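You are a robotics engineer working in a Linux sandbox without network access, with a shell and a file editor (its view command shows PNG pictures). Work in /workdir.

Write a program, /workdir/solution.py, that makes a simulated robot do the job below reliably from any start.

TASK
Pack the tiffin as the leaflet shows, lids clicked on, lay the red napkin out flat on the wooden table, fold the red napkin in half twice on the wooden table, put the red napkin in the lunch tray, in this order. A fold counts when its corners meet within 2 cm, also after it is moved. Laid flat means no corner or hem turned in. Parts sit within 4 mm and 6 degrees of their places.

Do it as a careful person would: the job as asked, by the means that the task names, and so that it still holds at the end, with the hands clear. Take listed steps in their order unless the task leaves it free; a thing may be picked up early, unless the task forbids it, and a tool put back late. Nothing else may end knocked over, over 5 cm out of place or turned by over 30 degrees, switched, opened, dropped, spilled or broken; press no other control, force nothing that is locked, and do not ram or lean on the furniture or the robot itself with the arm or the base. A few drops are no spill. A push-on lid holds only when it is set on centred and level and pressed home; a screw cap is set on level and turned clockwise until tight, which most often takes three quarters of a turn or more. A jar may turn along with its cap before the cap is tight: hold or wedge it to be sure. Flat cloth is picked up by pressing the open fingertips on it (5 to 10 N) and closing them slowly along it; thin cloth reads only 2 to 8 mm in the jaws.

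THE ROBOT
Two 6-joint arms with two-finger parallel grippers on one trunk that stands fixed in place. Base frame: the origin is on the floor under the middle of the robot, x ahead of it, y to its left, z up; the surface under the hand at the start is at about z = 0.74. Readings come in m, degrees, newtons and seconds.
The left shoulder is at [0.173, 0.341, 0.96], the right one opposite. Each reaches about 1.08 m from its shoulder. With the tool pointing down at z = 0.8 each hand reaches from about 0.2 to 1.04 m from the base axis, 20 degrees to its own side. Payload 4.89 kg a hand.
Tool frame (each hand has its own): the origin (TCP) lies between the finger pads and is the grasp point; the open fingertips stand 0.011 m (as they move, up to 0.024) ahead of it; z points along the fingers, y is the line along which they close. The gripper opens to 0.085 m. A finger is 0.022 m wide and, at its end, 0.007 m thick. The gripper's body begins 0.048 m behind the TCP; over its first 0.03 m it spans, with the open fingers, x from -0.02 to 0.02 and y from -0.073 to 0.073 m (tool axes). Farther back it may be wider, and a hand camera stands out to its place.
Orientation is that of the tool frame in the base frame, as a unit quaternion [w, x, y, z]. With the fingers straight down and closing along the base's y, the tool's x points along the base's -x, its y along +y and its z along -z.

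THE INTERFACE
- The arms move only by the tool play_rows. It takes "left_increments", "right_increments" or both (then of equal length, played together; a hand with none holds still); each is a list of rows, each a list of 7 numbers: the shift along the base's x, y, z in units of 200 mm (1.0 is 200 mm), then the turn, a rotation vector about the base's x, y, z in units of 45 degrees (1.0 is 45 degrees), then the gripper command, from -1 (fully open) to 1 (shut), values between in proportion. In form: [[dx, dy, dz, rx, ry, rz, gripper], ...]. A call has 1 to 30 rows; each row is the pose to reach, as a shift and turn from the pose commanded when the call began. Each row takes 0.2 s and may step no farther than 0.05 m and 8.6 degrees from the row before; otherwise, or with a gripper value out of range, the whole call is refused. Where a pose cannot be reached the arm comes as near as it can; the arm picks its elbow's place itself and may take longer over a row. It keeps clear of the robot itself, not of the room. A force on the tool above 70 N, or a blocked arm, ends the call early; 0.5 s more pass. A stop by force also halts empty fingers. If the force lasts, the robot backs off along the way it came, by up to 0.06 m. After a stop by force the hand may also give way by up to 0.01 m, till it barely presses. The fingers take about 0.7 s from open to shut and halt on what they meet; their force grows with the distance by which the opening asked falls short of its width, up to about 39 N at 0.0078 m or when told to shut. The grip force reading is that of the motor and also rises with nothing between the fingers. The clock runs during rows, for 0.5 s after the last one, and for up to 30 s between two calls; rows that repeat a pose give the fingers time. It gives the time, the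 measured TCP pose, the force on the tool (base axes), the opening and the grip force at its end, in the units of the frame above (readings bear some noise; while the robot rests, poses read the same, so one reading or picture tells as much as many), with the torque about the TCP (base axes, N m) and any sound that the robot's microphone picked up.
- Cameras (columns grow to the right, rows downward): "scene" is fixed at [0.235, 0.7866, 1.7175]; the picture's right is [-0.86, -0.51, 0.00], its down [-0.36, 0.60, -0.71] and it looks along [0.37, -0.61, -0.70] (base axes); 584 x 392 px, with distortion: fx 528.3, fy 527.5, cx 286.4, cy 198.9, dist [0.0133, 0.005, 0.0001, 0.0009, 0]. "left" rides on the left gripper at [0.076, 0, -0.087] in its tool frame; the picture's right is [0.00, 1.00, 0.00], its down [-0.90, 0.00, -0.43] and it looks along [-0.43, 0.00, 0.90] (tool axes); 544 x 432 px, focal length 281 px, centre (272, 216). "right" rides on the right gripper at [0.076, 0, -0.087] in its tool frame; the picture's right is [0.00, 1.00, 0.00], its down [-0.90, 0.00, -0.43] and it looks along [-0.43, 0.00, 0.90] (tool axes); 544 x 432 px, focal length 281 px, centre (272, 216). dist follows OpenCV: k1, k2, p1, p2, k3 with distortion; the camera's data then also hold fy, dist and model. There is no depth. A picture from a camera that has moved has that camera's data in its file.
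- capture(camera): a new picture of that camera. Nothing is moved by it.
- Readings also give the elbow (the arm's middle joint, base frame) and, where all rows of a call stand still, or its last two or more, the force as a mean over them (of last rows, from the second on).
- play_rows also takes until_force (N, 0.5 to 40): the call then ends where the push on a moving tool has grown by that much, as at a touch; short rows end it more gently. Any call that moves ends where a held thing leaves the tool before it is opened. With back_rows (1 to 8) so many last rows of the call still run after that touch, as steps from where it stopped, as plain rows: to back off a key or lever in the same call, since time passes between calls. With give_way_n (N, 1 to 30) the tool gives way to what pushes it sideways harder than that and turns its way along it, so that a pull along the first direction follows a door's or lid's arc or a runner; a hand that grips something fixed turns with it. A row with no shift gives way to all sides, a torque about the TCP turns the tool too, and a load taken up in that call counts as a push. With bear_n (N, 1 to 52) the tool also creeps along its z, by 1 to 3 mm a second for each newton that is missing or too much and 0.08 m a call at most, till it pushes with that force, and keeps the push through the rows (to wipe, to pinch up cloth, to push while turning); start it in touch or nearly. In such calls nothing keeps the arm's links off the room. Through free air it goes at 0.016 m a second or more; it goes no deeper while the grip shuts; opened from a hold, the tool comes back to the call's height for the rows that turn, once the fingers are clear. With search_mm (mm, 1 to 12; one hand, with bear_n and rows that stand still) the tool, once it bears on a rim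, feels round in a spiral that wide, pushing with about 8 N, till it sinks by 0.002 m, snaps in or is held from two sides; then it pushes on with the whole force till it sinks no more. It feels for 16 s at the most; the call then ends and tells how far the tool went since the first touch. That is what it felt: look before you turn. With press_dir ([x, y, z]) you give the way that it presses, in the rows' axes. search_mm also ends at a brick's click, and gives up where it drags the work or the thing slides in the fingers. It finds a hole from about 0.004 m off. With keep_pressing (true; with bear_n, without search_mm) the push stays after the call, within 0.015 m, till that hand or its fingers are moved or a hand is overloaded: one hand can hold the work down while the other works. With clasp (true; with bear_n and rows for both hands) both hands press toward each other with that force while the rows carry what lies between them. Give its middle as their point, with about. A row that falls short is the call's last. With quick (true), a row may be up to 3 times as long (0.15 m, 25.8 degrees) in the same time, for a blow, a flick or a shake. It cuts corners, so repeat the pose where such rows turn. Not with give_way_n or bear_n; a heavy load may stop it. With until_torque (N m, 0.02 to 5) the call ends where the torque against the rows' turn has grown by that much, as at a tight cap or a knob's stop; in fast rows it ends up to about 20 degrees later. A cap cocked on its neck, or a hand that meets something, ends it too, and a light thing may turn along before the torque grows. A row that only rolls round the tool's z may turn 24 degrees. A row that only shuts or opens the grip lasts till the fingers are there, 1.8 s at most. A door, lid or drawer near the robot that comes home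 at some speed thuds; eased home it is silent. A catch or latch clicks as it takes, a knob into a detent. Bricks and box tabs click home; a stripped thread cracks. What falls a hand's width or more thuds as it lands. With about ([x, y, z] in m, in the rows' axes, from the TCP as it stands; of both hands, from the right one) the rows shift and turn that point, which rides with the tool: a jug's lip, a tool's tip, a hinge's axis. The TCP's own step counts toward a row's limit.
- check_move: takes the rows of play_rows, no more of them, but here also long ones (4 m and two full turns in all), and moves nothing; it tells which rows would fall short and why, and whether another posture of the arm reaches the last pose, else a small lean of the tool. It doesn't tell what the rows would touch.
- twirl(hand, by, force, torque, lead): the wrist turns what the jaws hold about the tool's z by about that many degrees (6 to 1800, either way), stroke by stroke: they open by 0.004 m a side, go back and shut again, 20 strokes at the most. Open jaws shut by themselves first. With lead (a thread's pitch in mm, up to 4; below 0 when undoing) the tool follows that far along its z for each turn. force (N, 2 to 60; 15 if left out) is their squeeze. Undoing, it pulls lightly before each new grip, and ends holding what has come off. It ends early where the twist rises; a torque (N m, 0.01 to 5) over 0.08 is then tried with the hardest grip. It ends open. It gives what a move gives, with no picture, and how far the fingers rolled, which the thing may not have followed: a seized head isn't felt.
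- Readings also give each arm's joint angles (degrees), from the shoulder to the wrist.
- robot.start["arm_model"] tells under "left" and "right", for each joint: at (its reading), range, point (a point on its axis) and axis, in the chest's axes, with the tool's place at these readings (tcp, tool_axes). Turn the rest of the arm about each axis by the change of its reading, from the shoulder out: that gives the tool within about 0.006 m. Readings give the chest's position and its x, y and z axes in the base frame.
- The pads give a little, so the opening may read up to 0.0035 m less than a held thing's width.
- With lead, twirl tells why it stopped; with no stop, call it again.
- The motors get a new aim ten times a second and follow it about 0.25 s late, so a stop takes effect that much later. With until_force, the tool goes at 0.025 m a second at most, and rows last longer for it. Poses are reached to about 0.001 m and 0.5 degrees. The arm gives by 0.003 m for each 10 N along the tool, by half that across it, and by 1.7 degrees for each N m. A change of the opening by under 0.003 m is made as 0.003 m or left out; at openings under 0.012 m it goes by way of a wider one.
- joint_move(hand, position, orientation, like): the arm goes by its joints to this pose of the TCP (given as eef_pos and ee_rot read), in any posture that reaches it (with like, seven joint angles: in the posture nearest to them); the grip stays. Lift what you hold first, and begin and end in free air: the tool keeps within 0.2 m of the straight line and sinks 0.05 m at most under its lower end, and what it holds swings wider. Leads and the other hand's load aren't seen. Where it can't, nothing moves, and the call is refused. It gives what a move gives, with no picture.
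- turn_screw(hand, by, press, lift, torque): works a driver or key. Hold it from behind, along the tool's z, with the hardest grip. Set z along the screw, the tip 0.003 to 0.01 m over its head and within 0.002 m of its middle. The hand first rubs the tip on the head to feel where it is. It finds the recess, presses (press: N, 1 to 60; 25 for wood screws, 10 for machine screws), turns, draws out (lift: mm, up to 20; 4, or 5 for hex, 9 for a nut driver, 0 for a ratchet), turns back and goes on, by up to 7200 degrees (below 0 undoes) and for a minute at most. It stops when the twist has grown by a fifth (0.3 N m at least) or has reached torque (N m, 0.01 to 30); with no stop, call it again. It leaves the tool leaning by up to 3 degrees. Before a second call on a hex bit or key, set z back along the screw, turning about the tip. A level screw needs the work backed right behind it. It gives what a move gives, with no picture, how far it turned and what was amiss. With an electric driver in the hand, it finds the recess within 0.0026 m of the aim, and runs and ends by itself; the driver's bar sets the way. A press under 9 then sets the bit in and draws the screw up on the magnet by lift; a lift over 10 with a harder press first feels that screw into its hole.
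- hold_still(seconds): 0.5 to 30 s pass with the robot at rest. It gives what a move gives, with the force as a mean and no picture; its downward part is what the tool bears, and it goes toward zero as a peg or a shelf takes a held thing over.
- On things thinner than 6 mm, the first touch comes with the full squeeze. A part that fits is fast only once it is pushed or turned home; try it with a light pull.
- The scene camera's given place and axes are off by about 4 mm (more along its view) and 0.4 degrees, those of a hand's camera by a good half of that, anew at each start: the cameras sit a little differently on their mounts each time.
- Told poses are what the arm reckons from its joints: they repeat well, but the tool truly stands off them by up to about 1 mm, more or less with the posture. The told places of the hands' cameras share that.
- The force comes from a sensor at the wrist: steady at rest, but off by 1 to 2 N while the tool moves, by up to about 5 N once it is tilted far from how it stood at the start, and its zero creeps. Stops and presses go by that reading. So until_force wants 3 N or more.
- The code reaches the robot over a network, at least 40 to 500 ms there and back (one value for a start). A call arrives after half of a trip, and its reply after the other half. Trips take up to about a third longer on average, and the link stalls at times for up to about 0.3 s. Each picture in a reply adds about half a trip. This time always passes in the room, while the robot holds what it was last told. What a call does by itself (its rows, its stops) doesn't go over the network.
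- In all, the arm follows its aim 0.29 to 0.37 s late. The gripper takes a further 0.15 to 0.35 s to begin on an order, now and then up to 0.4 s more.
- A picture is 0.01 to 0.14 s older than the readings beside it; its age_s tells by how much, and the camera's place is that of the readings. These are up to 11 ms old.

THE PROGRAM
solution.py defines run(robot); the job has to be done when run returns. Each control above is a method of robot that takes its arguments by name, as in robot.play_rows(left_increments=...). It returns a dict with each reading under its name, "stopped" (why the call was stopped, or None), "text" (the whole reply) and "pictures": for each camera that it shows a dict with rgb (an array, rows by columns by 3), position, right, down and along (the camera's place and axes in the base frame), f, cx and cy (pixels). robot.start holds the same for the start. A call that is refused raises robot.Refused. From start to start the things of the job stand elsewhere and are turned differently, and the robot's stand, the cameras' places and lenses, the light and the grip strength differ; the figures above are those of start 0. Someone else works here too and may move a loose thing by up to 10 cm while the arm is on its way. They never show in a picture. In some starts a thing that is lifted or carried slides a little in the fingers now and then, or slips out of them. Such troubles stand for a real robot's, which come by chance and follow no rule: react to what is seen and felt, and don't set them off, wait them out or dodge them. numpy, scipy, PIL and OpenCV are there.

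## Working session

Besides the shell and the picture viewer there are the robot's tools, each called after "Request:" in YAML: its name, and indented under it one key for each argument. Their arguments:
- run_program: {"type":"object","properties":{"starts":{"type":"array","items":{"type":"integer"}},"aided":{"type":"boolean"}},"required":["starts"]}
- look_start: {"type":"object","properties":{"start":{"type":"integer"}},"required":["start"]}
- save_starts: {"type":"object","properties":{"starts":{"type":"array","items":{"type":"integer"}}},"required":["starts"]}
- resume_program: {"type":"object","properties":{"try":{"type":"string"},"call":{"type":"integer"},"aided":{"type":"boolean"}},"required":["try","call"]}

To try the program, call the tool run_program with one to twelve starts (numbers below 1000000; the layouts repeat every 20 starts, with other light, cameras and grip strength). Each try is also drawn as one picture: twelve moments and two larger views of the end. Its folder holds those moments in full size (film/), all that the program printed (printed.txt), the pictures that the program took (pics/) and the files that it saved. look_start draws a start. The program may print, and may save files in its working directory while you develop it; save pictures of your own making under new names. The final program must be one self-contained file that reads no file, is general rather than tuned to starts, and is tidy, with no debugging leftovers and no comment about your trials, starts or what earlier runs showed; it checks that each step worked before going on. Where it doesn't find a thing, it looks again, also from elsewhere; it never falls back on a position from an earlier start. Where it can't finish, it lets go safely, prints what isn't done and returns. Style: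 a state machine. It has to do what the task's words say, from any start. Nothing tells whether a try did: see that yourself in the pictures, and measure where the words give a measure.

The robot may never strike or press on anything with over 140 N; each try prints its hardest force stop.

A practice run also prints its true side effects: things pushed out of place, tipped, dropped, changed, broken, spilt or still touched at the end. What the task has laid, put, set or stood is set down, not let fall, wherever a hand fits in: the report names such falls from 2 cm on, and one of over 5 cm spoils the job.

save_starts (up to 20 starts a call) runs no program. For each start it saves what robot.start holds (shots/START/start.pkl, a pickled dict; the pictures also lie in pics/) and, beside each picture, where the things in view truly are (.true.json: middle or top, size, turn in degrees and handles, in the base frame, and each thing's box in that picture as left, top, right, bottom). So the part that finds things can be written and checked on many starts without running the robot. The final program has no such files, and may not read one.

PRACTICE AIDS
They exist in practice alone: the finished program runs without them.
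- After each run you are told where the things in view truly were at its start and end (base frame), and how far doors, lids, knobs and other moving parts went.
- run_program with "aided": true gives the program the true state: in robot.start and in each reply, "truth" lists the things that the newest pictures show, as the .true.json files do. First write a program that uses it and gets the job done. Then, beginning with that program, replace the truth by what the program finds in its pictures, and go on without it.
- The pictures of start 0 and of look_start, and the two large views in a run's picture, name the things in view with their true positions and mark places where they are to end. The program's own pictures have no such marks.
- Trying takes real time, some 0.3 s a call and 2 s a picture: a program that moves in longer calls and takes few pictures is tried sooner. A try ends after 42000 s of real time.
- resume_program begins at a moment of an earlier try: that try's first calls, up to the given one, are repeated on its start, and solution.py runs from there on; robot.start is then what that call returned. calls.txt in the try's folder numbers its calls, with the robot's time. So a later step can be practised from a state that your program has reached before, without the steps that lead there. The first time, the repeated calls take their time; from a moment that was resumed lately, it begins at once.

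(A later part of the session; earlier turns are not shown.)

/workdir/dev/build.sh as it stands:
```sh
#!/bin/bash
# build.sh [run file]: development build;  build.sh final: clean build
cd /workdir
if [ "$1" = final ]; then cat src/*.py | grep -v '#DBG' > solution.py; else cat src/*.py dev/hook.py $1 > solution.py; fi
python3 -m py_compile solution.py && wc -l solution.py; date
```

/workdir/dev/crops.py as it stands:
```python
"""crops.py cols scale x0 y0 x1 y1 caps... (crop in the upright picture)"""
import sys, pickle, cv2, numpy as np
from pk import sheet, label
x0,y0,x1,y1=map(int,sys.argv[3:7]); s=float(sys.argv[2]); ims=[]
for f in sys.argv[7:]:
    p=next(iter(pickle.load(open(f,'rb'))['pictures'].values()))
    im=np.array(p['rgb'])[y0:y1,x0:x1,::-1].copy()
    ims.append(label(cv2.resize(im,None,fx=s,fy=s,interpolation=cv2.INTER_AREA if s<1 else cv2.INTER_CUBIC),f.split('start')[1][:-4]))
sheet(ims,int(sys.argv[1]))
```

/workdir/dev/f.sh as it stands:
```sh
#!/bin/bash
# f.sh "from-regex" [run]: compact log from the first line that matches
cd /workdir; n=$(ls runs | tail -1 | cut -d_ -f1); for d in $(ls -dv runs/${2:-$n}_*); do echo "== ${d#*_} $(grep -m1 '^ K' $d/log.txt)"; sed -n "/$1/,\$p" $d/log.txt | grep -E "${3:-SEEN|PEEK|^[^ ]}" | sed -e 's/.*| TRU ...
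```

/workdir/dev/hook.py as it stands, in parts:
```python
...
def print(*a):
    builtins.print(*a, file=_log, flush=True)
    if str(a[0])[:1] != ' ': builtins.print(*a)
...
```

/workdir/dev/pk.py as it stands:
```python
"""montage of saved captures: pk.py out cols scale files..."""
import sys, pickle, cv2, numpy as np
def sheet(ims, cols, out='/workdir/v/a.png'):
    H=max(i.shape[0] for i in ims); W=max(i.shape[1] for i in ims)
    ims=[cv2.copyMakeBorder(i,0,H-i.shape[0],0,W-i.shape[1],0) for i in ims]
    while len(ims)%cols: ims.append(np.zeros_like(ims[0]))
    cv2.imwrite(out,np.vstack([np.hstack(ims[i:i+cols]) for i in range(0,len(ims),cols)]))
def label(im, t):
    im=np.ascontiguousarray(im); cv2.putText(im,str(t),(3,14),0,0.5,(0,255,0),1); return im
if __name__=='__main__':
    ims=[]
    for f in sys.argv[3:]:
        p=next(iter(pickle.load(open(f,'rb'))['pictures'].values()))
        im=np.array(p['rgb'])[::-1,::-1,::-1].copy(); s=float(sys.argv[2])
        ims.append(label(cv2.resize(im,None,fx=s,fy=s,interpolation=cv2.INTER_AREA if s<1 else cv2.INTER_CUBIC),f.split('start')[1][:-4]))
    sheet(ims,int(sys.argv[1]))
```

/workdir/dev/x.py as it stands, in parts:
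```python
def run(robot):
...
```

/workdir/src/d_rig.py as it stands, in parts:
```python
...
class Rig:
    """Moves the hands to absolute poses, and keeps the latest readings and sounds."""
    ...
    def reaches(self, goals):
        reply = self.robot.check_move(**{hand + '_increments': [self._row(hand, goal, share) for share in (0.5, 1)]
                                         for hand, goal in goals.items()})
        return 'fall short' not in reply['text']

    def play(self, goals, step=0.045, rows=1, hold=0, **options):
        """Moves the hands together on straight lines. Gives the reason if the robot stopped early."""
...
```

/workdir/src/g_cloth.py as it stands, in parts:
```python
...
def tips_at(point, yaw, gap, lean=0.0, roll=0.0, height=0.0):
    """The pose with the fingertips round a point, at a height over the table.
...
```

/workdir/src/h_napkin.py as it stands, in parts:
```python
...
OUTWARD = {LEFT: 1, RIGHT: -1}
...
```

```bash
cd /workdir && dev/f.sh "PEEK down1" 061 "SEEN|PEEK (tilt|over|shut|down2|off2|down3|end|trouble)|^[^ ]" | cut -c1-150
```

```text
== start0  K {'over': 0.019, 'depth': 0.018, 'tilt0': -45, 'tilt1': 40, 'tilt3': -35}
 SEEN 374,91,1 372,90,1 14,89,1 17,89,10 top 11 PAIRS 2 9 p32 c110
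 over 338,93,1 338,92,1 -16,89,-11 -19,90,5 top 8 PAIRS 1 16 0.0134 0.0144 p35 c120
 tilt -45
 shut 336,95,1 335,93,1 -3,93,14 -14,85,25 top 25 PAIRS 2 17 0.0019 0.0019 p41 c133
 tilt 15
 down2 342,94,2 342,92,1 317,93,23 320,86,36 top 36 SPREAD 42 0.0026 0.0019 p45 c148
 off2 342,94,2 342,92,1 338,90,14 348,88,2 top 14 SPREAD 16 0.0301 0.0304 p49 c154
 SEEN 342,94,2 342,92,1 338,90,14 348,88,2 top 14 SPREAD 16 p51 c160
 SEEN 58,-87,2 58,-86,1 61,-82,14 52,-82,2 top 14 SPREAD 15 p54 c176
 over -11,-87,0 -10,-85,-1 -8,-82,13 -17,-81,0 top 15 SPREAD 16 0.0134 0.0144 p57 c185
 tilt -45
 shut -6,-85,19 -5,-83,17 -7,-81,21 -11,-78,23 top 26 SPREAD 10 0.0029 0.0029 p63 c198
 tilt -25
 tilt -35
 down3 100,-406,29 100,-404,28 99,-401,31 96,-399,35 top 38 SPREAD 10 0.0029 0.0029 p67 c211
 end 84,-407,5 84,-406,5 90,-403,15 83,-401,6 top 17 SPREAD 12 0.0848 0.0851 p73 c224
== start1  K {'over': 0.026, 'depth': 0.025, 'tilt0': -45, 'tilt1': 40, 'tilt3': -35}
 SEEN 375,86,1 371,83,1 15,90,1 22,86,8 top 17 PAIRS 5 11 p31 c98
 over 332,88,1 329,86,1 -21,90,-17 -21,86,-4 top 17 PAIRS 4 14 0.0145 0.0145 p34 c107
 tilt -21
 shut 326,89,1 326,86,1 -15,91,-17 -21,87,-11 top 17 PAIRS 3 9 0.0 0.0 p40 c127
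fold_twice the napkin is not in the fingers
 trouble 326,89,1 326,86,1 -15,91,-17 -21,87,-11 top 17 PAIRS 3 9 0.0 0.0 p42 c130
== start2  K {'over': 0.019, 'depth': 0.018, 'tilt0': -33, 'tilt1': 20, 'tilt3': -35}
 SEEN 367,93,1 360,94,1 2,78,1 11,86,8 top 23 PAIRS 7 14 p33 c119
 over 343,85,1 336,86,1 -18,79,-10 -13,86,7 top 13 PAIRS 7 19 0.014 0.0136 p36 c129
 tilt -33
 shut 340,83,1 334,85,1 -9,76,25 -7,84,23 top 25 PAIRS 6 8 0.002 0.002 p42 c142
 tilt 15
 down2 344,82,2 338,84,1 323,83,34 323,90,29 top 34 SPREAD 38 0.002 0.002 p46 c153
 off2 344,83,1 339,84,1 345,85,6 344,89,1 top 15 SPREAD 8 0.0296 0.03 p50 c159
 SEEN 344,83,1 339,84,1 345,85,6 344,89,1 top 15 SPREAD 8 p52 c165
 SEEN 51,-23,1 57,-24,1 52,-25,6 52,-28,1 top 15 SPREAD 7 p55 c182
 over -19,-22,-3 -13,-23,-2 -19,-25,4 -19,-28,-2 top 14 SPREAD 9 0.014 0.0136 p58 c191
 tilt -33
 shut -8,-20,25 -5,-21,20 -9,-23,29 -9,-25,28 top 32 SPREAD 10 0.0032 0.0032 p64 c204
 tilt -35
 tilt -35
 down3 124,-396,34 127,-397,29 122,-399,38 123,-401,36 top 40 SPREAD 10 0.0028 0.0028 p68 c218
 end 108,-397,5 112,-398,5 109,-402,10 109,-402,5 top 26 SPREAD 7 0.0852 0.0848 p74 c231
== start3  K {'over': 0.026, 'depth': 0.025, 'tilt0': -45, 'tilt1': 20, 'tilt3': -35}
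 SEEN 374,89,1 373,87,1 17,86,1 18,88,7 top 18 PAIRS 2 6 p32 c108
 over 333,85,1 333,83,1 -17,86,-15 -21,88,-11 top 19 PAIRS 2 6 0.014 0.0137 p35 c117
 tilt -37
 shut 330,84,1 331,82,1 -15,78,30 -14,86,30 top 31 PAIRS 2 8 0.002 0.0082 p41 c132
 tilt 20
 down2 334,84,7 336,81,1 309,80,41 309,88,38 top 41 SPREAD 48 0.002 0.0082 p45 c142
 off2 337,84,2 337,81,1 331,85,5 336,87,2 top 28 SPREAD 8 0.03 0.03 p49 c148
 SEEN 337,84,2 337,81,1 331,85,5 336,87,2 top 28 SPREAD 8 p51 c154
 SEEN 50,-24,2 49,-22,1 56,-25,4 51,-28,2 top 27 SPREAD 8 p54 c170
 over -23,-24,-9 -22,-21,-11 -19,-26,0 -22,-28,-7 top 14 SPREAD 12 0.014 0.0137 p57 c179
 tilt -45
put_in_tray a hand cannot get to where it should
 trouble -23,-24,-9 -22,-21,-11 -19,-26,0 -22,-28,-7 top 14 SPREAD 12 0.0562 0.0562 p59 c186
== start4  K {'over': 0.019, 'depth': 0.018, 'tilt0': -45, 'tilt1': 40, 'tilt3': -35}
 SEEN 370,93,1 364,95,1 5,83,1 14,90,10 top 15 PAIRS 6 15 p33 c118
 over 345,84,1 340,87,1 -15,86,-10 -10,93,7 top 14 PAIRS 6 19 0.0139 0.0143 p36 c127
 tilt -45
 shut 342,81,1 337,84,1 -11,85,21 -7,91,18 top 22 PAIRS 6 8 0.002 0.0024 p42 c140
 tilt -5
 down2 346,80,2 342,83,1 320,85,32 321,91,26 top 32 SPREAD 40 0.002 0.002 p46 c159
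 off2 347,80,2 343,83,1 346,89,4 345,92,1 top 16 SPREAD 12 0.0303 0.0299 p50 c165
 SEEN 347,80,2 343,83,1 346,89,4 345,92,1 top 18 SPREAD 12 p52 c171
 SEEN 50,-21,2 54,-24,1 50,-29,4 52,-32,1 top 18 SPREAD 11 p55 c187
 over -17,-21,0 -12,-24,-1 -17,-29,2 -14,-32,-2 top 17 SPREAD 12 0.0143 0.0136 p58 c196
 tilt -45
 shut -11,-20,22 -8,-22,17 -12,-28,24 -10,-31,21 top 28 SPREAD 11 0.0031 0.0027 p64 c209
put_in_tray the hands cannot reach the place
 trouble 120,-19,210 123,-22,205 120,-28,212 121,-30,209 top 215 SPREAD 11 0.0031 0.0027 p66 c219
== start5  K {'over': 0.026, 'depth': 0.025, 'tilt0': -33, 'tilt1': 40, 'tilt3': -35}
 SEEN 375,92,1 372,93,1 14,92,1 18,91,10 top 15 PAIRS 3 10 p32 c108
 over 333,89,2 331,91,1 -17,93,-17 -21,92,-6 top 7 PAIRS 3 12 0.0144 0.0144 p35 c117
 tilt -33
 shut 322,87,2 320,89,1 -2,88,15 -15,87,37 top 38 PAIRS 3 26 0.0024 0.0112 p41 c130
 tilt 10
 down2 322,88,2 320,89,1 302,88,22 307,87,46 top 47 SPREAD 47 0.0024 0.0032 p45 c146
 off2 321,88,1 319,89,1 298,88,6 343,88,1 top 19 SPREAD 45 0.0304 0.0296 p49 c152
 SEEN 321,88,1 319,89,1 298,88,6 343,88,1 top 19 SPREAD 45 p51 c158
 SEEN 69,-86,1 72,-87,1 93,-84,6 47,-86,1 top 18 SPREAD 46 p54 c174
 over -1,-86,1 2,-87,1 31,-84,5 -22,-84,-3 top 15 SPREAD 54 0.0136 0.0136 p57 c183
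 tilt -33
 shut -1,-87,3 1,-88,1 31,-84,5 -10,-81,28 top 28 SPREAD 47 0.0032 0.0016 p63 c196
 tilt -35
 tilt -35
 down3 176,-252,4 233,-231,4 250,-334,28 125,-402,38 top 45 PAIRS 61 143 0.0032 0.0016 p67 c210
 end 176,-252,4 233,-231,4 235,-361,27 117,-404,6 top 39 PAIRS 61 127 0.0851 0.0851 p73 c223
== start6  K {'over': 0.019, 'depth': 0.018, 'tilt0': -45, 'tilt1': 20, 'tilt3': -35}
 SEEN 370,93,1 365,92,1 7,81,1 13,89,9 top 16 PAIRS 5 13 p32 c108
 over 343,87,1 339,86,1 -17,82,-9 -14,90,7 top 14 PAIRS 4 18 0.0139 0.0143 p35 c117
 tilt -45
 shut 341,86,1 337,85,1 -10,82,21 -8,89,20 top 23 PAIRS 4 7 0.0019 0.0025 p41 c130
 tilt 20
 down2 347,85,2 343,84,1 323,85,32 322,92,27 top 33 SPREAD 38 0.0019 0.0019 p45 c140
 off2 347,85,2 344,84,1 341,88,5 341,91,1 top 23 SPREAD 9 0.0295 0.0295 p49 c146
 SEEN 347,85,2 344,84,1 341,88,5 341,91,1 top 23 SPREAD 9 p51 c152
 SEEN 45,-25,2 48,-24,1 51,-27,5 51,-30,1 top 23 SPREAD 8 p54 c169
 over -20,-25,-5 -17,-23,-5 -15,-27,4 -14,-30,1 top 21 SPREAD 10 0.0139 0.0139 p57 c178
 tilt -45
 shut -12,-23,23 -10,-21,20 -9,-25,21 -9,-28,20 top 25 SPREAD 7 0.0031 0.0031 p63 c191
 tilt -25
 tilt -35
 down3 122,-398,35 124,-397,32 126,-401,32 126,-404,31 top 36 SPREAD 8 0.0031 0.0031 p67 c204
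 end 103,-400,6 103,-399,5 112,-403,9 111,-405,5 top 25 SPREAD 11 0.0853 0.0853 p73 c217
== start7  K {'over': 0.026, 'depth': 0.025, 'tilt0': -45, 'tilt1': 20, 'tilt3': -35}
 SEEN 375,86,1 365,87,1 6,87,1 18,92,8 top 15 PAIRS 10 15 p33 c119
 over 339,83,1 331,86,1 -18,88,-20 -16,94,-2 top 12 PAIRS 9 19 0.0141 0.0144 p36 c128
 tilt -45
fold_twice a hand cannot get to where it should
 trouble 339,83,1 331,86,1 -18,88,-20 -16,94,-2 top 12 PAIRS 9 19 0.0564 0.0561 p38 c135
== start8  K {'over': 0.019, 'depth': 0.018, 'tilt0': -33, 'tilt1': 40, 'tilt3': -35}
 SEEN 371,93,1 373,87,1 15,87,1 14,88,8 top 14 PAIRS 6 7 p32 c108
 over 339,88,1 342,82,1 -11,89,-9 -18,90,-3 top 13 PAIRS 7 9 0.0144 0.014 p35 c118
 tilt -33
 shut 337,86,1 339,80,1 -5,88,20 -8,89,26 top 30 PAIRS 6 7 0.002 0.0024 p41 c131
 tilt 20
 down2 337,86,2 340,80,1 320,90,27 322,90,31 top 37 SPREAD 36 0.002 0.0024 p45 c145
 off2 337,87,2 340,81,1 333,95,4 340,95,1 top 16 SPREAD 16 0.0304 0.0304 p49 c151
 SEEN 337,87,2 340,81,1 333,95,4 340,95,1 top 16 SPREAD 16 p51 c157
 SEEN 57,-26,2 54,-21,1 60,-33,4 54,-34,1 top 16 SPREAD 14 p54 c173
 over -14,-24,1 -16,-19,-3 -11,-32,4 -17,-32,0 top 15 SPREAD 16 0.0144 0.0136 p57 c182
 tilt -33
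 shut -7,-21,23 -6,-15,23 -7,-29,25 -9,-28,27 top 28 SPREAD 14 0.0027 0.0027 p63 c195
 tilt -35
 tilt -35
 down3 121,-397,31 121,-391,31 121,-406,33 118,-404,35 top 36 SPREAD 15 0.0027 0.0027 p67 c209
 end 106,-396,18 100,-389,16 109,-406,24 105,-405,20 top 24 SPREAD 21 0.0853 0.0853 p73 c222
== start9  K {'over': 0.026, 'depth': 0.025, 'tilt0': -45, 'tilt1': 40, 'tilt3': -35}
 SEEN 369,91,1 362,89,1 8,76,1 14,87,9 top 16 PAIRS 7 15 p35 c115
 over 330,75,1 325,74,1 -10,72,-28 -22,83,-9 top 13 PAIRS 5 25 0.0135 0.0135 p38 c126
 tilt -45
fold_twice a hand cannot get to where it should
 trouble 330,75,1 325,74,1 -11,72,-28 -22,83,-9 top 13 PAIRS 5 25 0.0564 0.0564 p40 c133
== start10  K {'over': 0.019, 'depth': 0.018, 'tilt0': -45, 'tilt1': 20, 'tilt3': -35}
 SEEN 387,76,1 358,98,1 3,75,1 33,104,8 top 18 PAIRS 36 42 p32 c108
 over 363,59,1 335,83,2 -17,77,-8 11,105,4 top 16 PAIRS 37 41 0.0144 0.014 p35 c117
 tilt -45
 shut 363,59,1 335,83,2 -11,72,23 11,104,6 top 23 PAIRS 37 42 0.0012 0.002 p41 c130
 tilt 10
 down2 363,59,1 335,84,1 337,63,35 187,-33,2 top 35 PAIRS 38 181 0.0012 0.002 p45 c142
 off2 363,60,1 335,84,1 350,64,6 189,-34,2 top 24 PAIRS 37 189 0.0304 0.03 p49 c148
 SEEN 363,60,1 335,84,1 350,64,6 189,-34,2 top 24 PAIRS 37 189 p51 c154
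 SEEN 39,-66,1 70,-87,1 54,-69,6 199,49,2 top 24 PAIRS 37 187 p54 c170
 over -17,-66,-6 13,-87,1 -3,-70,5 141,50,2 top 23 PAIRS 37 187 0.0144 0.014 p57 c179
 tilt -45
 shut -9,-61,19 13,-87,1 -1,-68,12 141,50,2 top 24 PAIRS 39 185 0.0028 0.0016 p63 c192
 tilt -25
 tilt -35
 down3 130,-374,32 202,-231,5 136,-382,23 272,-252,7 top 34 DIAG -60 0.0028 0.0016 p67 c205
 end 124,-377,14 202,-231,5 136,-381,6 272,-252,7 top 29 DIAG -58 0.0852 0.0848 p73 c218
== start11  K {'over': 0.026, 'depth': 0.025, 'tilt0': -33, 'tilt1': 20, 'tilt3': -35}
 SEEN 372,89,1 370,88,1 13,88,1 18,89,9 top 13 PAIRS 2 9 p31 c106
 over 333,91,2 331,91,1 -19,87,-17 -21,90,-8 top 9 PAIRS 2 10 0.014 0.014 p34 c115
 tilt -33
 shut 329,93,3 323,95,1 -1,81,12 -13,85,32 top 33 PAIRS 7 24 0.0028 0.0021 p40 c128
 tilt 20
 down2 331,92,2 325,95,1 303,79,18 311,83,39 top 39 SPREAD 43 0.0023 0.0021 p44 c138
 off2 331,93,1 325,95,1 321,80,19 333,86,2 top 19 SPREAD 24 0.0304 0.0304 p48 c144
 SEEN 331,93,1 325,95,1 321,80,19 333,86,2 top 19 SPREAD 24 p50 c150
 SEEN 56,-37,1 62,-38,1 63,-24,19 54,-30,2 top 19 SPREAD 23 p53 c166
 over -18,-36,-8 -13,-37,-7 -20,-23,13 -21,-29,-6 top 16 SPREAD 25 0.0145 0.0136 p56 c175
 tilt -33
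 shut -9,-33,26 -8,-33,23 -12,-19,32 -11,-25,30 top 36 SPREAD 17 0.0129 0.0032 p62 c188
 tilt -25
 tilt -35
 down3 122,-397,36 123,-397,33 119,-382,42 120,-389,39 top 46 SPREAD 18 0.0129 0.0032 p66 c201
 end 105,-399,6 107,-399,5 108,-390,15 105,-392,8 top 19 SPREAD 13 0.0849 0.0849 p72 c214
```

```bash
cd /workdir/dev && python3 - <<'EOF'
import re,subprocess
def caps(run,s,tags,off=-1,nth=0):
    log=open(f'../runs/{run}_start{s}/log.txt').read(); out=[]
    for t in tags:
        m=re.findall(rf'PEEK {t} .* pic (\d+)',log)
        if len(m)>nth: out.append(f'/workdir/runs/{run}_start{s}/cap_{int(m[nth])+off:03d}.pkl')
    return out
T='over under scoop shut down2 open2 off2'.split()
subprocess.run(['python3','crops.py','5','0.55','40','0','504','432']+caps('061',2,T)+caps('061',2,['down3','open3','off3'],0)+caps('061',1,T+['trouble'])+caps('061',5,T[:5]))
EOF
```

```text
(no output)
```

View /workdir/v/a.png

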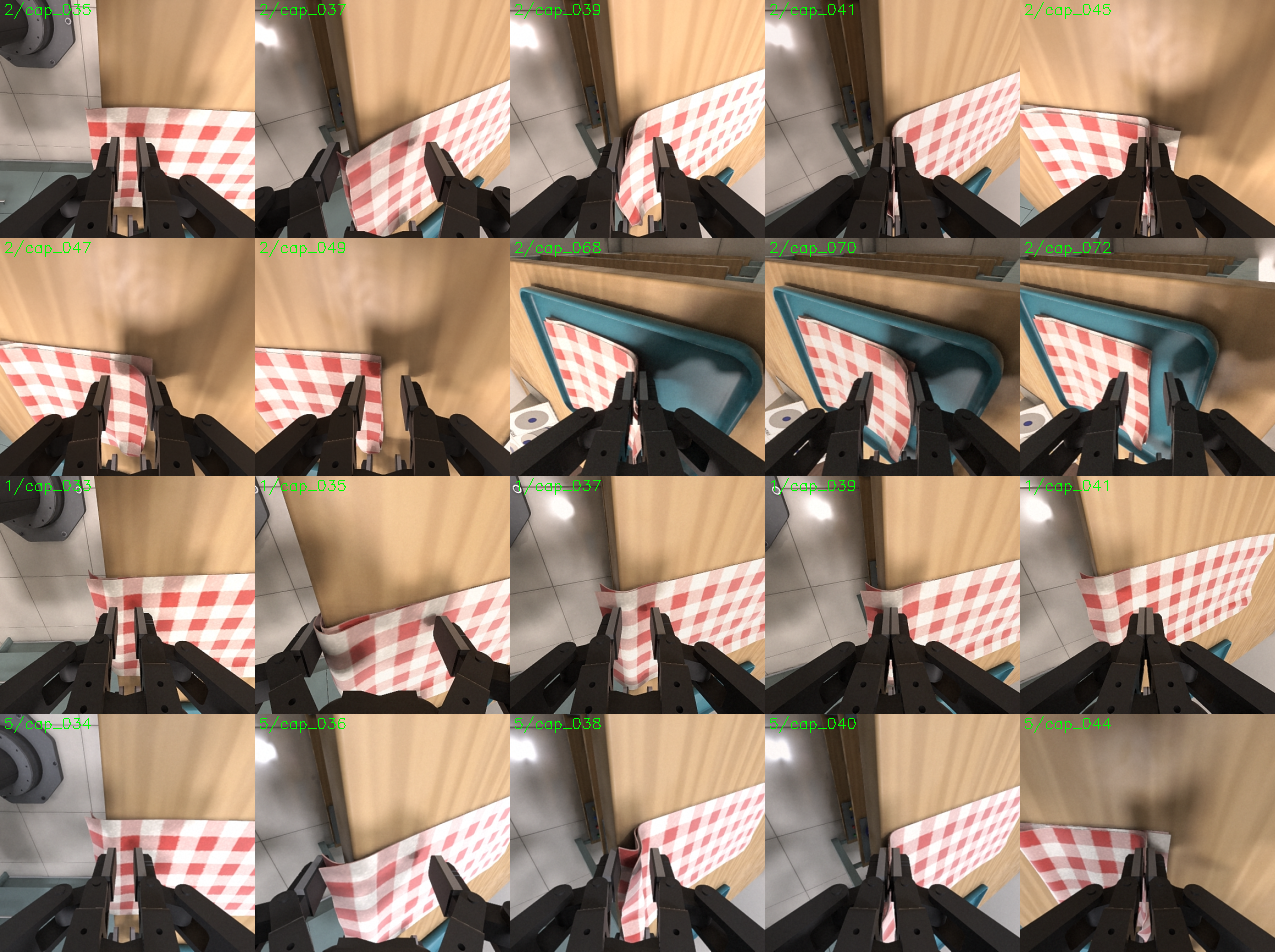

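```bash
cd /workdir && cp dev/x.py dev/x_lab.py && cat > dev/x.py <<'EOF'
def run(robot):
    rig = Rig(robot)
    def poses(x, y, roll, leans, h=0.0, half=0.066, gap=0.0):
        return {hand: tips_at([x, y + side * half], -90 * side, gap, lean, side * roll, h) for (hand, side), lean in zip(OUTWARD.items(), leans)}
    for edge, mid in ((0.35, 0.055), (0.40, -0.145), (0.40, -0.045), (0.55, -0.095), (0.35, -0.045), (0.55, -0.145), (0.35, 0.105)):
        print('== edge', edge, 'mid', mid)
        for leans in ((10, 0), (10, -10), (20, 0), (20, -10), (25, 10), (30, -5)):
            rig.play(poses(edge + 0.08, mid, -25, leans, 0.2))
            grip = next((t for t in (45, 40, 35, 30, 25) if rig.reaches(poses(edge - 0.005, mid - 0.005, -t, leans, -0.01, gap=0.06))), 0)
            over = [t for t in (20, 35, 50) if rig.reaches(poses(edge + 0.19 + 0.075, mid - 0.323, -t, leans, 0.19))]
            last = [t for t in (35, 25, 15) if rig.reaches(poses(edge + 0.17 - 0.09, mid - 0.323, -t, leans, 0.02))]
            far = next((t for t in (10, 0, -10, -20) if rig.reaches(poses(edge + 0.35, mid - 0.005, t, leans, 0.02))), None)
            print('leans', leans, 'grip', grip, 'over', over, 'last', last, 'far', far)
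EOF
dev/build.sh dev/x.py
```

```text
1568 solution.py
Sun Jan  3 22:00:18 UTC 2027
```

Request:
run_program:
  starts: [0]
  aided: true

```text
start 0: the program ran to its end; ended at 87 s after 467 calls; force stops 0; side effects: none; picture: runs/062_start0/film.png
truly, at the start (base frame, m): bottom tiffin tin middle [0.676, 0.269, 0.771], turned -90.0 degrees; mini mayo tub middle [0.575, 0.343, 0.762], turned 104.0 degrees; cooling ring middle [0.681, 0.401, 0.758], turned -90.0 degrees; cutlet tin middle [0.814, 0.269, 0.773], turned -90.0 degrees; white tub lid middle [0.556, 0.26, 0.755], turned -48.0 degrees; tiffin lid middle [0.814, 0.399, 0.765], turned -90.0 degrees; red napkin middle [0.734, 0.007, 0.754], its own corners [[0.901, 0.091, 0.741], [0.894, -0.089, 0.744], [0.569, -0.078, 0.741], [0.573, 0.087, 0.742]], 40% lying open; wooden table top [0.892, 0.005, 0.74], turned -90.0 degrees; lunch tray top [0.665, -0.324, 0.744], turned -89.0 degrees; lunch tray middle [0.665, -0.324, 0.749], turned -89.0 degrees
truly, at the end (base frame, m): bottom tiffin tin middle [0.676, 0.269, 0.771], turned -90.0 degrees; mini mayo tub middle [0.575, 0.343, 0.762], turned 104.0 degrees; cooling ring middle [0.681, 0.401, 0.758], turned -90.0 degrees; cutlet tin middle [0.814, 0.269, 0.773], turned -90.0 degrees; white tub lid middle [0.556, 0.26, 0.755], turned -48.0 degrees; tiffin lid middle [0.814, 0.399, 0.765], turned -90.0 degrees; red napkin middle [0.734, 0.007, 0.754], its own corners [[0.901, 0.091, 0.741], [0.894, -0.089, 0.744], [0.569, -0.078, 0.741], [0.573, 0.087, 0.742]], 40% lying open; wooden table top [0.892, 0.005, 0.74], turned -90.0 degrees; lunch tray top [0.665, -0.324, 0.744], turned -89.0 degrees; tiffin board middle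 [0.706, 0.333, 0.744], turned -90.0 degrees
-10) grip 30 over [20, 35, 50] last [25, 15] far 10
leans (25, 10) grip 25 over [20, 35, 50] last [15] far 10
leans (30, -5) grip 0 over [20, 35, 50] last [25, 15] far 10
== edge 0.4 mid -0.145
leans (10, 0) grip 35 over [35, 50] last [35, 25, 15] far 10
leans (10, -10) grip 40 over [35, 50] last [35, 25, 15] far 10
leans (20, 0) grip 35 over [20, 35, 50] last [35, 25, 15] far 10
leans (20, -10) grip 40 over [20, 35, 50] last [35, 25, 15] far 10
leans (25, 10) grip 25 over [20, 35, 50] last [35, 25, 15] far 10
leans (30, -5) grip 35 over [20, 35, 50] last [35, 25, 15] far 10
== edge 0.4 mid -0.045
leans (10, 0) grip 40 over [20, 35, 50] last [35, 25, 15] far 10
leans (10, -10) grip 40 over [20, 35, 50] last [35, 25, 15] far 10
leans (20, 0) grip 35 over [20, 35, 50] last [35, 25, 15] far 10
leans (20, -10) grip 35 over [20, 35, 50] last [35, 25, 15] far 10
leans (25, 10) grip 35 over [20, 35, 50] last [25, 15] far 10
leans (30, -5) grip 35 over [20, 35, 50] last [35, 25, 15] far 10
== edge 0.55 mid -0.095
leans (10, 0) grip 45 over [] last [35, 25, 15] far -10
leans (10, -10) grip 45 over [] last [35, 25, 15] far -10
leans (20, 0) grip 45 over [50] last [35, 25, 15] far 0
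leans (20, -10) grip 45 over [50] last [35, 25, 15] far 0
leans (25, 10) grip 45 over [50] last [35, 25, 15] far 0
leans (30, -5) grip 45 over [35, 50] last [35, 25, 15] far 0
== edge 0.35 mid -0.045
leans (10, 0) grip 40 over [20, 35, 50] last [15] far 10
leans (10, -10) grip 40 over [20, 35, 50] last [15] far 10
leans (20, 0) grip 35 over [20, 35, 50] last [15] far 10
leans (20, -10) grip 35 over [20, 35, 50] last [15] far 10
leans (25, 10) grip 35 over [20, 35, 50] last [15] far 10
leans (30, -5) grip 30 over [20, 35, 50] last [15] far 10
== edge 0.55 mid -0.145
leans (10, 0) grip 45 over [] last [35, 25, 15] far -10
leans (10, -10) grip 45 over [] last [35, 25, 15] far -10
leans (20, 0) grip 45 over [] last [35, 25, 15] far -10
leans (20, -10) grip 45 over [] last [35, 25, 15] far -10
leans (25, 10) grip 45 over [] last [35, 25, 15] far 0
leans (30, -5) grip 45 over [] last [35, 25, 15] far 0
== edge 0.35 mid 0.105
leans (10, 0) grip 30 over [20, 35, 50] last [25, 15] far 10
leans (10, -10) grip 30 over [20, 35, 50] last [35, 25, 15] far 10
leans (20, 0) grip 0 over [20, 35, 50] last [25, 15] far 10
leans (20, -10) grip 0 over [20, 35, 50] last [35, 25, 15] far 10
leans (25, 10) grip 0 over [20, 35, 50] last [15] far 10
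leans (30, -5) grip 0 over [20, 35, 50] last [35, 25, 15] far 10
```

```bash
cd /workdir && cat runs/062_start0/printed.txt
```

```text
== edge 0.35 mid 0.055
leans (10, 0) grip 40 over [20, 35, 50] last [15] far 10
leans (10, -10) grip 40 over [20, 35, 50] last [25, 15] far 10
leans (20, 0) grip 30 over [20, 35, 50] last [15] far 10
leans (20, -10) grip 30 over [20, 35, 50] last [25, 15] far 10
leans (25, 10) grip 25 over [20, 35, 50] last [15] far 10
leans (30, -5) grip 0 over [20, 35, 50] last [25, 15] far 10
== edge 0.4 mid -0.145
leans (10, 0) grip 35 over [35, 50] last [35, 25, 15] far 10
leans (10, -10) grip 40 over [35, 50] last [35, 25, 15] far 10
leans (20, 0) grip 35 over [20, 35, 50] last [35, 25, 15] far 10
leans (20, -10) grip 40 over [20, 35, 50] last [35, 25, 15] far 10
leans (25, 10) grip 25 over [20, 35, 50] last [35, 25, 15] far 10
leans (30, -5) grip 35 over [20, 35, 50] last [35, 25, 15] far 10
== edge 0.4 mid -0.045
leans (10, 0) grip 40 over [20, 35, 50] last [35, 25, 15] far 10
leans (10, -10) grip 40 over [20, 35, 50] last [35, 25, 15] far 10
leans (20, 0) grip 35 over [20, 35, 50] last [35, 25, 15] far 10
leans (20, -10) grip 35 over [20, 35, 50] last [35, 25, 15] far 10
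leans (25, 10) grip 35 over [20, 35, 50] last [25, 15] far 10
leans (30, -5) grip 35 over [20, 35, 50] last [35, 25, 15] far 10
== edge 0.55 mid -0.095
leans (10, 0) grip 45 over [] last [35, 25, 15] far -10
leans (10, -10) grip 45 over [] last [35, 25, 15] far -10
leans (20, 0) grip 45 over [50] last [35, 25, 15] far 0
leans (20, -10) grip 45 over [50] last [35, 25, 15] far 0
leans (25, 10) grip 45 over [50] last [35, 25, 15] far 0
leans (30, -5) grip 45 over [35, 50] last [35, 25, 15] far 0
== edge 0.35 mid -0.045
leans (10, 0) grip 40 over [20, 35, 50] last [15] far 10
leans (10, -10) grip 40 over [20, 35, 50] last [15] far 10
leans (20, 0) grip 35 over [20, 35, 50] last [15] far 10
leans (20, -10) grip 35 over [20, 35, 50] last [15] far 10
leans (25, 10) grip 35 over [20, 35, 50] last [15] far 10
leans (30, -5) grip 30 over [20, 35, 50] last [15] far 10
== edge 0.55 mid -0.145
leans (10, 0) grip 45 over [] last [35, 25, 15] far -10
leans (10, -10) grip 45 over [] last [35, 25, 15] far -10
leans (20, 0) grip 45 over [] last [35, 25, 15] far -10
leans (20, -10) grip 45 over [] last [35, 25, 15] far -10
leans (25, 10) grip 45 over [] last [35, 25, 15] far 0
leans (30, -5) grip 45 over [] last [35, 25, 15] far 0
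== edge 0.35 mid 0.105
leans (10, 0) grip 30 over [20, 35, 50] last [25, 15] far 10
leans (10, -10) grip 30 over [20, 35, 50] last [35, 25, 15] far 10
leans (20, 0) grip 0 over [20, 35, 50] last [25, 15] far 10
leans (20, -10) grip 0 over [20, 35, 50] last [35, 25, 15] far 10
leans (25, 10) grip 0 over [20, 35, 50] last [15] far 10
leans (30, -5) grip 0 over [20, 35, 50] last [35, 25, 15] far 10
```

```bash
cd /workdir && python3 - <<'EOF'
import re,glob
for run in ('058','059','061'):
  for s in range(12):
    L=[l for l in open(f'runs/{run}_start{s}/log.txt') if 'SEEN' in l]
    out=[]
    for l in L[2:]:
        m=re.search(r'share (\S+) skew (\S+) sides \[(.*?)\] dents \[(.*?)\] \| TRUE (.*?) top (\d+)',l)
        z=max(int(c.split(',')[2]) for c in m[5].split())
        f=lambda t:'/'.join(x.rstrip('.') for x in t.split())
        out.append((float(m[1]),f"{m[1]} k{m[2]} {f(m[3])} d{f(m[4])} z{z} t{m[6]}"))
    flat=[o for v,o in out if v>0.7]; half=[o for v,o in out if 0.42<v<=0.7]; q=[o for v,o in out if v<=0.42]
    print(run,s,len(flat),flat[0].split()[:2],flat[-1],'|',half[0] if half else '', '|', q[0] if q and run=='061' else '')
EOF
```

```text
058 0 2 ['0.983', 'k9'] 0.992 k-2 348/349/346/349 d2/1/4/2 z8 t8 | 0.511 k7 176/353/176/354 d1/0/0/1 z9 t13 | 
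058 1 2 ['0.994', 'k8'] 1.006 k-2 351/353/348/351 d0/0/3/1 z8 t8 | 0.513 k5 178/352/176/357 d2/0/1/2 z9 t13 | 
058 2 3 ['0.985', 'k8'] 0.955 k3 353/320/345/352 d6/0/4/5 z8 t14 | 0.503 k4 177/344/176/360 d5/0/8/6 z9 t20 | 
058 3 2 ['0.927', 'k-16'] 0.950 k28 341/340/342/339 d2/0/1/0 z7 t10 | 0.501 k8 172/351/175/362 d6/4/1/2 z8 t22 | 
058 4 2 ['0.987', 'k8'] 1.005 k-6 348/351/350/351 d0/2/0/2 z7 t7 | 0.513 k2 175/356/180/355 d1/0/12/3 z7 t14 | 
058 5 2 ['0.988', 'k11'] 1.003 k-6 349/351/349/350 d1/0/0/1 z9 t9 | 0.510 k3 176/352/178/355 d3/0/1/3 z9 t13 | 
058 6 3 ['0.984', 'k7'] 0.954 k-4 351/323/345/351 d6/2/5/6 z8 t16 | 0.496 k-1 182/343/165/359 d9/0/0/7 z11 t15 | 
058 7 2 ['0.996', 'k8'] 1.005 k-6 349/351/351/353 d1/0/0/2 z12 t13 | 0.527 k5 188/350/174/369 d14/0/4/3 z8 t15 | 
058 8 2 ['0.988', 'k11'] 1.010 k-3 350/352/351/353 d0/0/1/1 z9 t9 | 0.513 k-5 176/354/176/359 d1/1/5/5 z10 t14 | 
058 9 2 ['0.986', 'k11'] 1.007 k-1 350/351/349/353 d2/0/1/1 z6 t6 | 0.506 k4 174/353/176/353 d1/0/1/1 z7 t12 | 
058 10 3 ['0.971', 'k18'] 0.960 k6 356/330/340/350 d7/3/5/2 z23 t27 | 0.497 k5 181/345/169/356 d9/0/5/6 z11 t19 | 
058 11 2 ['0.993', 'k5'] 1.003 k4 350/352/347/352 d2/0/2/2 z9 t9 | 0.507 k11 169/356/179/354 d3/0/4/1 z10 t23 | 
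059 0 3 ['0.984', 'k16'] 1.006 k-5 350/349/350/353 d1/0/0/0 z9 t9 | 0.517 k-4 176/354/178/361 d1/0/0/6 z8 t16 | 
059 1 3 ['0.988', 'k2'] 0.988 k4 349/347/343/352 d0/0/1/5 z6 t6 | 0.500 k10 174/350/173/358 d4/10/0/1 z8 t17 | 
059 2 3 ['0.984', 'k10'] 1.005 k-5 350/352/349/352 d0/0/1/1 z8 t8 | 0.505 k7 172/353/177/356 d1/0/2/1 z8 t12 | 
059 3 3 ['0.988', 'k5'] 0.998 k-2 349/351/348/350 d2/0/2/2 z9 t9 | 0.511 k8 177/352/177/355 d2/0/0/1 z10 t15 | 
059 4 3 ['0.991', 'k7'] 0.989 k9 349/345/347/350 d1/0/0/2 z9 t12 | 0.523 k-5 179/351/179/369 d5/1/6/11 z10 t15 | 
059 5 3 ['0.989', 'k9'] 1.006 k-3 350/349/350/353 d1/0/0/2 z7 t7 | 0.510 k1 176/353/178/355 d2/2/8/1 z8 t14 | 
059 6 3 ['0.987', 'k8'] 1.003 k-3 350/351/347/352 d0/1/3/3 z8 t8 | 0.512 k-2 175/356/175/361 d0/6/4/7 z9 t16 | 
059 7 3 ['0.992', 'k8'] 1.004 k-2 350/352/349/351 d2/1/3/1 z7 t7 | 0.519 k-3 176/356/179/361 d2/0/4/6 z7 t15 | 
059 8 3 ['0.992', 'k10'] 1.006 k-2 352/351/349/351 d2/0/0/1 z8 t8 | 0.510 k0 177/353/175/356 d2/0/5/2 z9 t15 | 
059 9 3 ['0.990', 'k12'] 1.003 k-3 349/348/349/352 d2/0/0/0 z7 t7 | 0.506 k-5 174/354/174/359 d4/2/1/7 z7 t22 | 
059 10 3 ['0.969', 'k19'] 0.972 k-4 352/348/333/346 d3/2/0/1 z25 t28 | 0.527 k0 172/348/194/363 d3/8/1/10 z7 t15 | 
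059 11 3 ['0.979', 'k11'] 1.000 k-2 349/351/346/353 d2/1/2/2 z9 t9 | 0.511 k7 178/350/178/358 d5/10/1/4 z9 t15 | 
061 0 3 ['0.991', 'k9'] 1.007 k-2 350/351/349/353 d1/0/0/1 z9 t9 | 0.510 k5 176/351/176/356 d2/0/0/2 z10 t11 | 0.258 k6 179/174/178/180 d7/1/1/1 z14 t14
061 1 3 ['0.989', 'k4'] 0.989 k8 348/348/343/353 d2/0/2/4 z7 t7 | 0.497 k8 170/356/174/355 d4/12/1/0 z8 t17 | 
061 2 3 ['0.984', 'k9'] 0.987 k12 349/344/345/351 d2/0/0/0 z7 t9 | 0.512 k-3 176/351/176/361 d2/0/7/7 z8 t23 | 0.256 k-5 181/175/177/177 d3/10/0/2 z6 t15
061 3 3 ['0.995', 'k9'] 1.006 k-1 350/351/349/352 d1/0/0/2 z6 t6 | 0.504 k6 172/350/177/356 d3/0/1/2 z7 t18 | 0.259 k-0 177/182/177/174 d2/0/2/2 z5 t28
061 4 3 ['0.990', 'k11'] 0.985 k12 348/341/347/351 d2/0/0/1 z9 t12 | 0.519 k-5 177/352/179/362 d4/3/6/10 z10 t15 | 0.265 k-11 189/180/177/176 d3/16/0/3 z4 t18
061 5 3 ['0.980', 'k11'] 1.000 k-1 351/350/349/349 d2/0/1/1 z9 t9 | 0.505 k2 175/350/175/356 d4/0/10/2 z10 t15 | 0.266 k3 176/189/179/184 d4/18/3/1 z6 t19
061 6 3 ['0.995', 'k6'] 1.007 k-5 352/352/349/350 d0/0/1/1 z9 t9 | 0.515 k-3 178/353/177/359 d2/0/5/5 z9 t16 | 0.263 k-1 185/182/177/174 d4/5/3/2 z5 t23
061 7 3 ['0.997', 'k9'] 0.983 k12 350/341/343/351 d1/0/0/0 z8 t11 | 0.515 k-4 176/354/178/364 d5/8/6/10 z8 t15 | 
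061 8 3 ['0.991', 'k12'] 1.007 k-4 351/351/349/353 d1/0/1/1 z7 t7 | 0.514 k-1 178/353/176/356 d2/0/0/2 z8 t14 | 0.263 k-9 188/175/177/180 d4/11/0/2 z4 t16
061 9 3 ['0.977', 'k9'] 0.998 k-1 348/349/347/352 d2/1/2/3 z8 t8 | 0.508 k-1 174/354/177/356 d3/0/3/5 z9 t16 | 
061 10 3 ['0.973', 'k21'] 0.978 k2 353/351/332/347 d3/1/0/2 z27 t30 | 0.524 k-8 171/356/183/378 d16/3/0/27 z8 t18 | 0.262 k11 180/176/172/191 d23/1/2/1 z6 t24
061 11 3 ['0.991', 'k12'] 1.010 k-2 351/353/348/354 d2/0/1/2 z8 t8 | 0.514 k4 175/356/178/357 d3/1/2/2 z9 t13 | 0.259 k7 181/175/177/179 d8/1/2/3 z19 t19
```

```bash
cd /workdir/dev && cat > caps.py <<'EOF'
import re,subprocess
def caps(run,s,tags,off=-1,nth=0):
    log=open(f'/workdir/runs/{run}_start{s}/log.txt').read(); out=[]
    for t in tags.split():
        m=re.findall(rf'PEEK {t} .*pic (\d+)',log)
        if len(m)>nth: out.append(f'/workdir/runs/{run}_start{s}/cap_{int(m[nth])+off:03d}.pkl')
    return out
def show(files,cols=5,scale=0.5,box=(0,0,544,432)):
    subprocess.run(['python3','crops.py',str(cols),str(scale),*map(str,box)]+files,cwd='/workdir/dev')
EOF
python3 - <<'EOF'
from caps import *
f=[]
for s in (0,2,8): f+=caps('061',s,'stand3')+caps('061',s,'stand3 off3 end',0)
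show(f,4,0.55)
EOF
```

```text
(no output)
```

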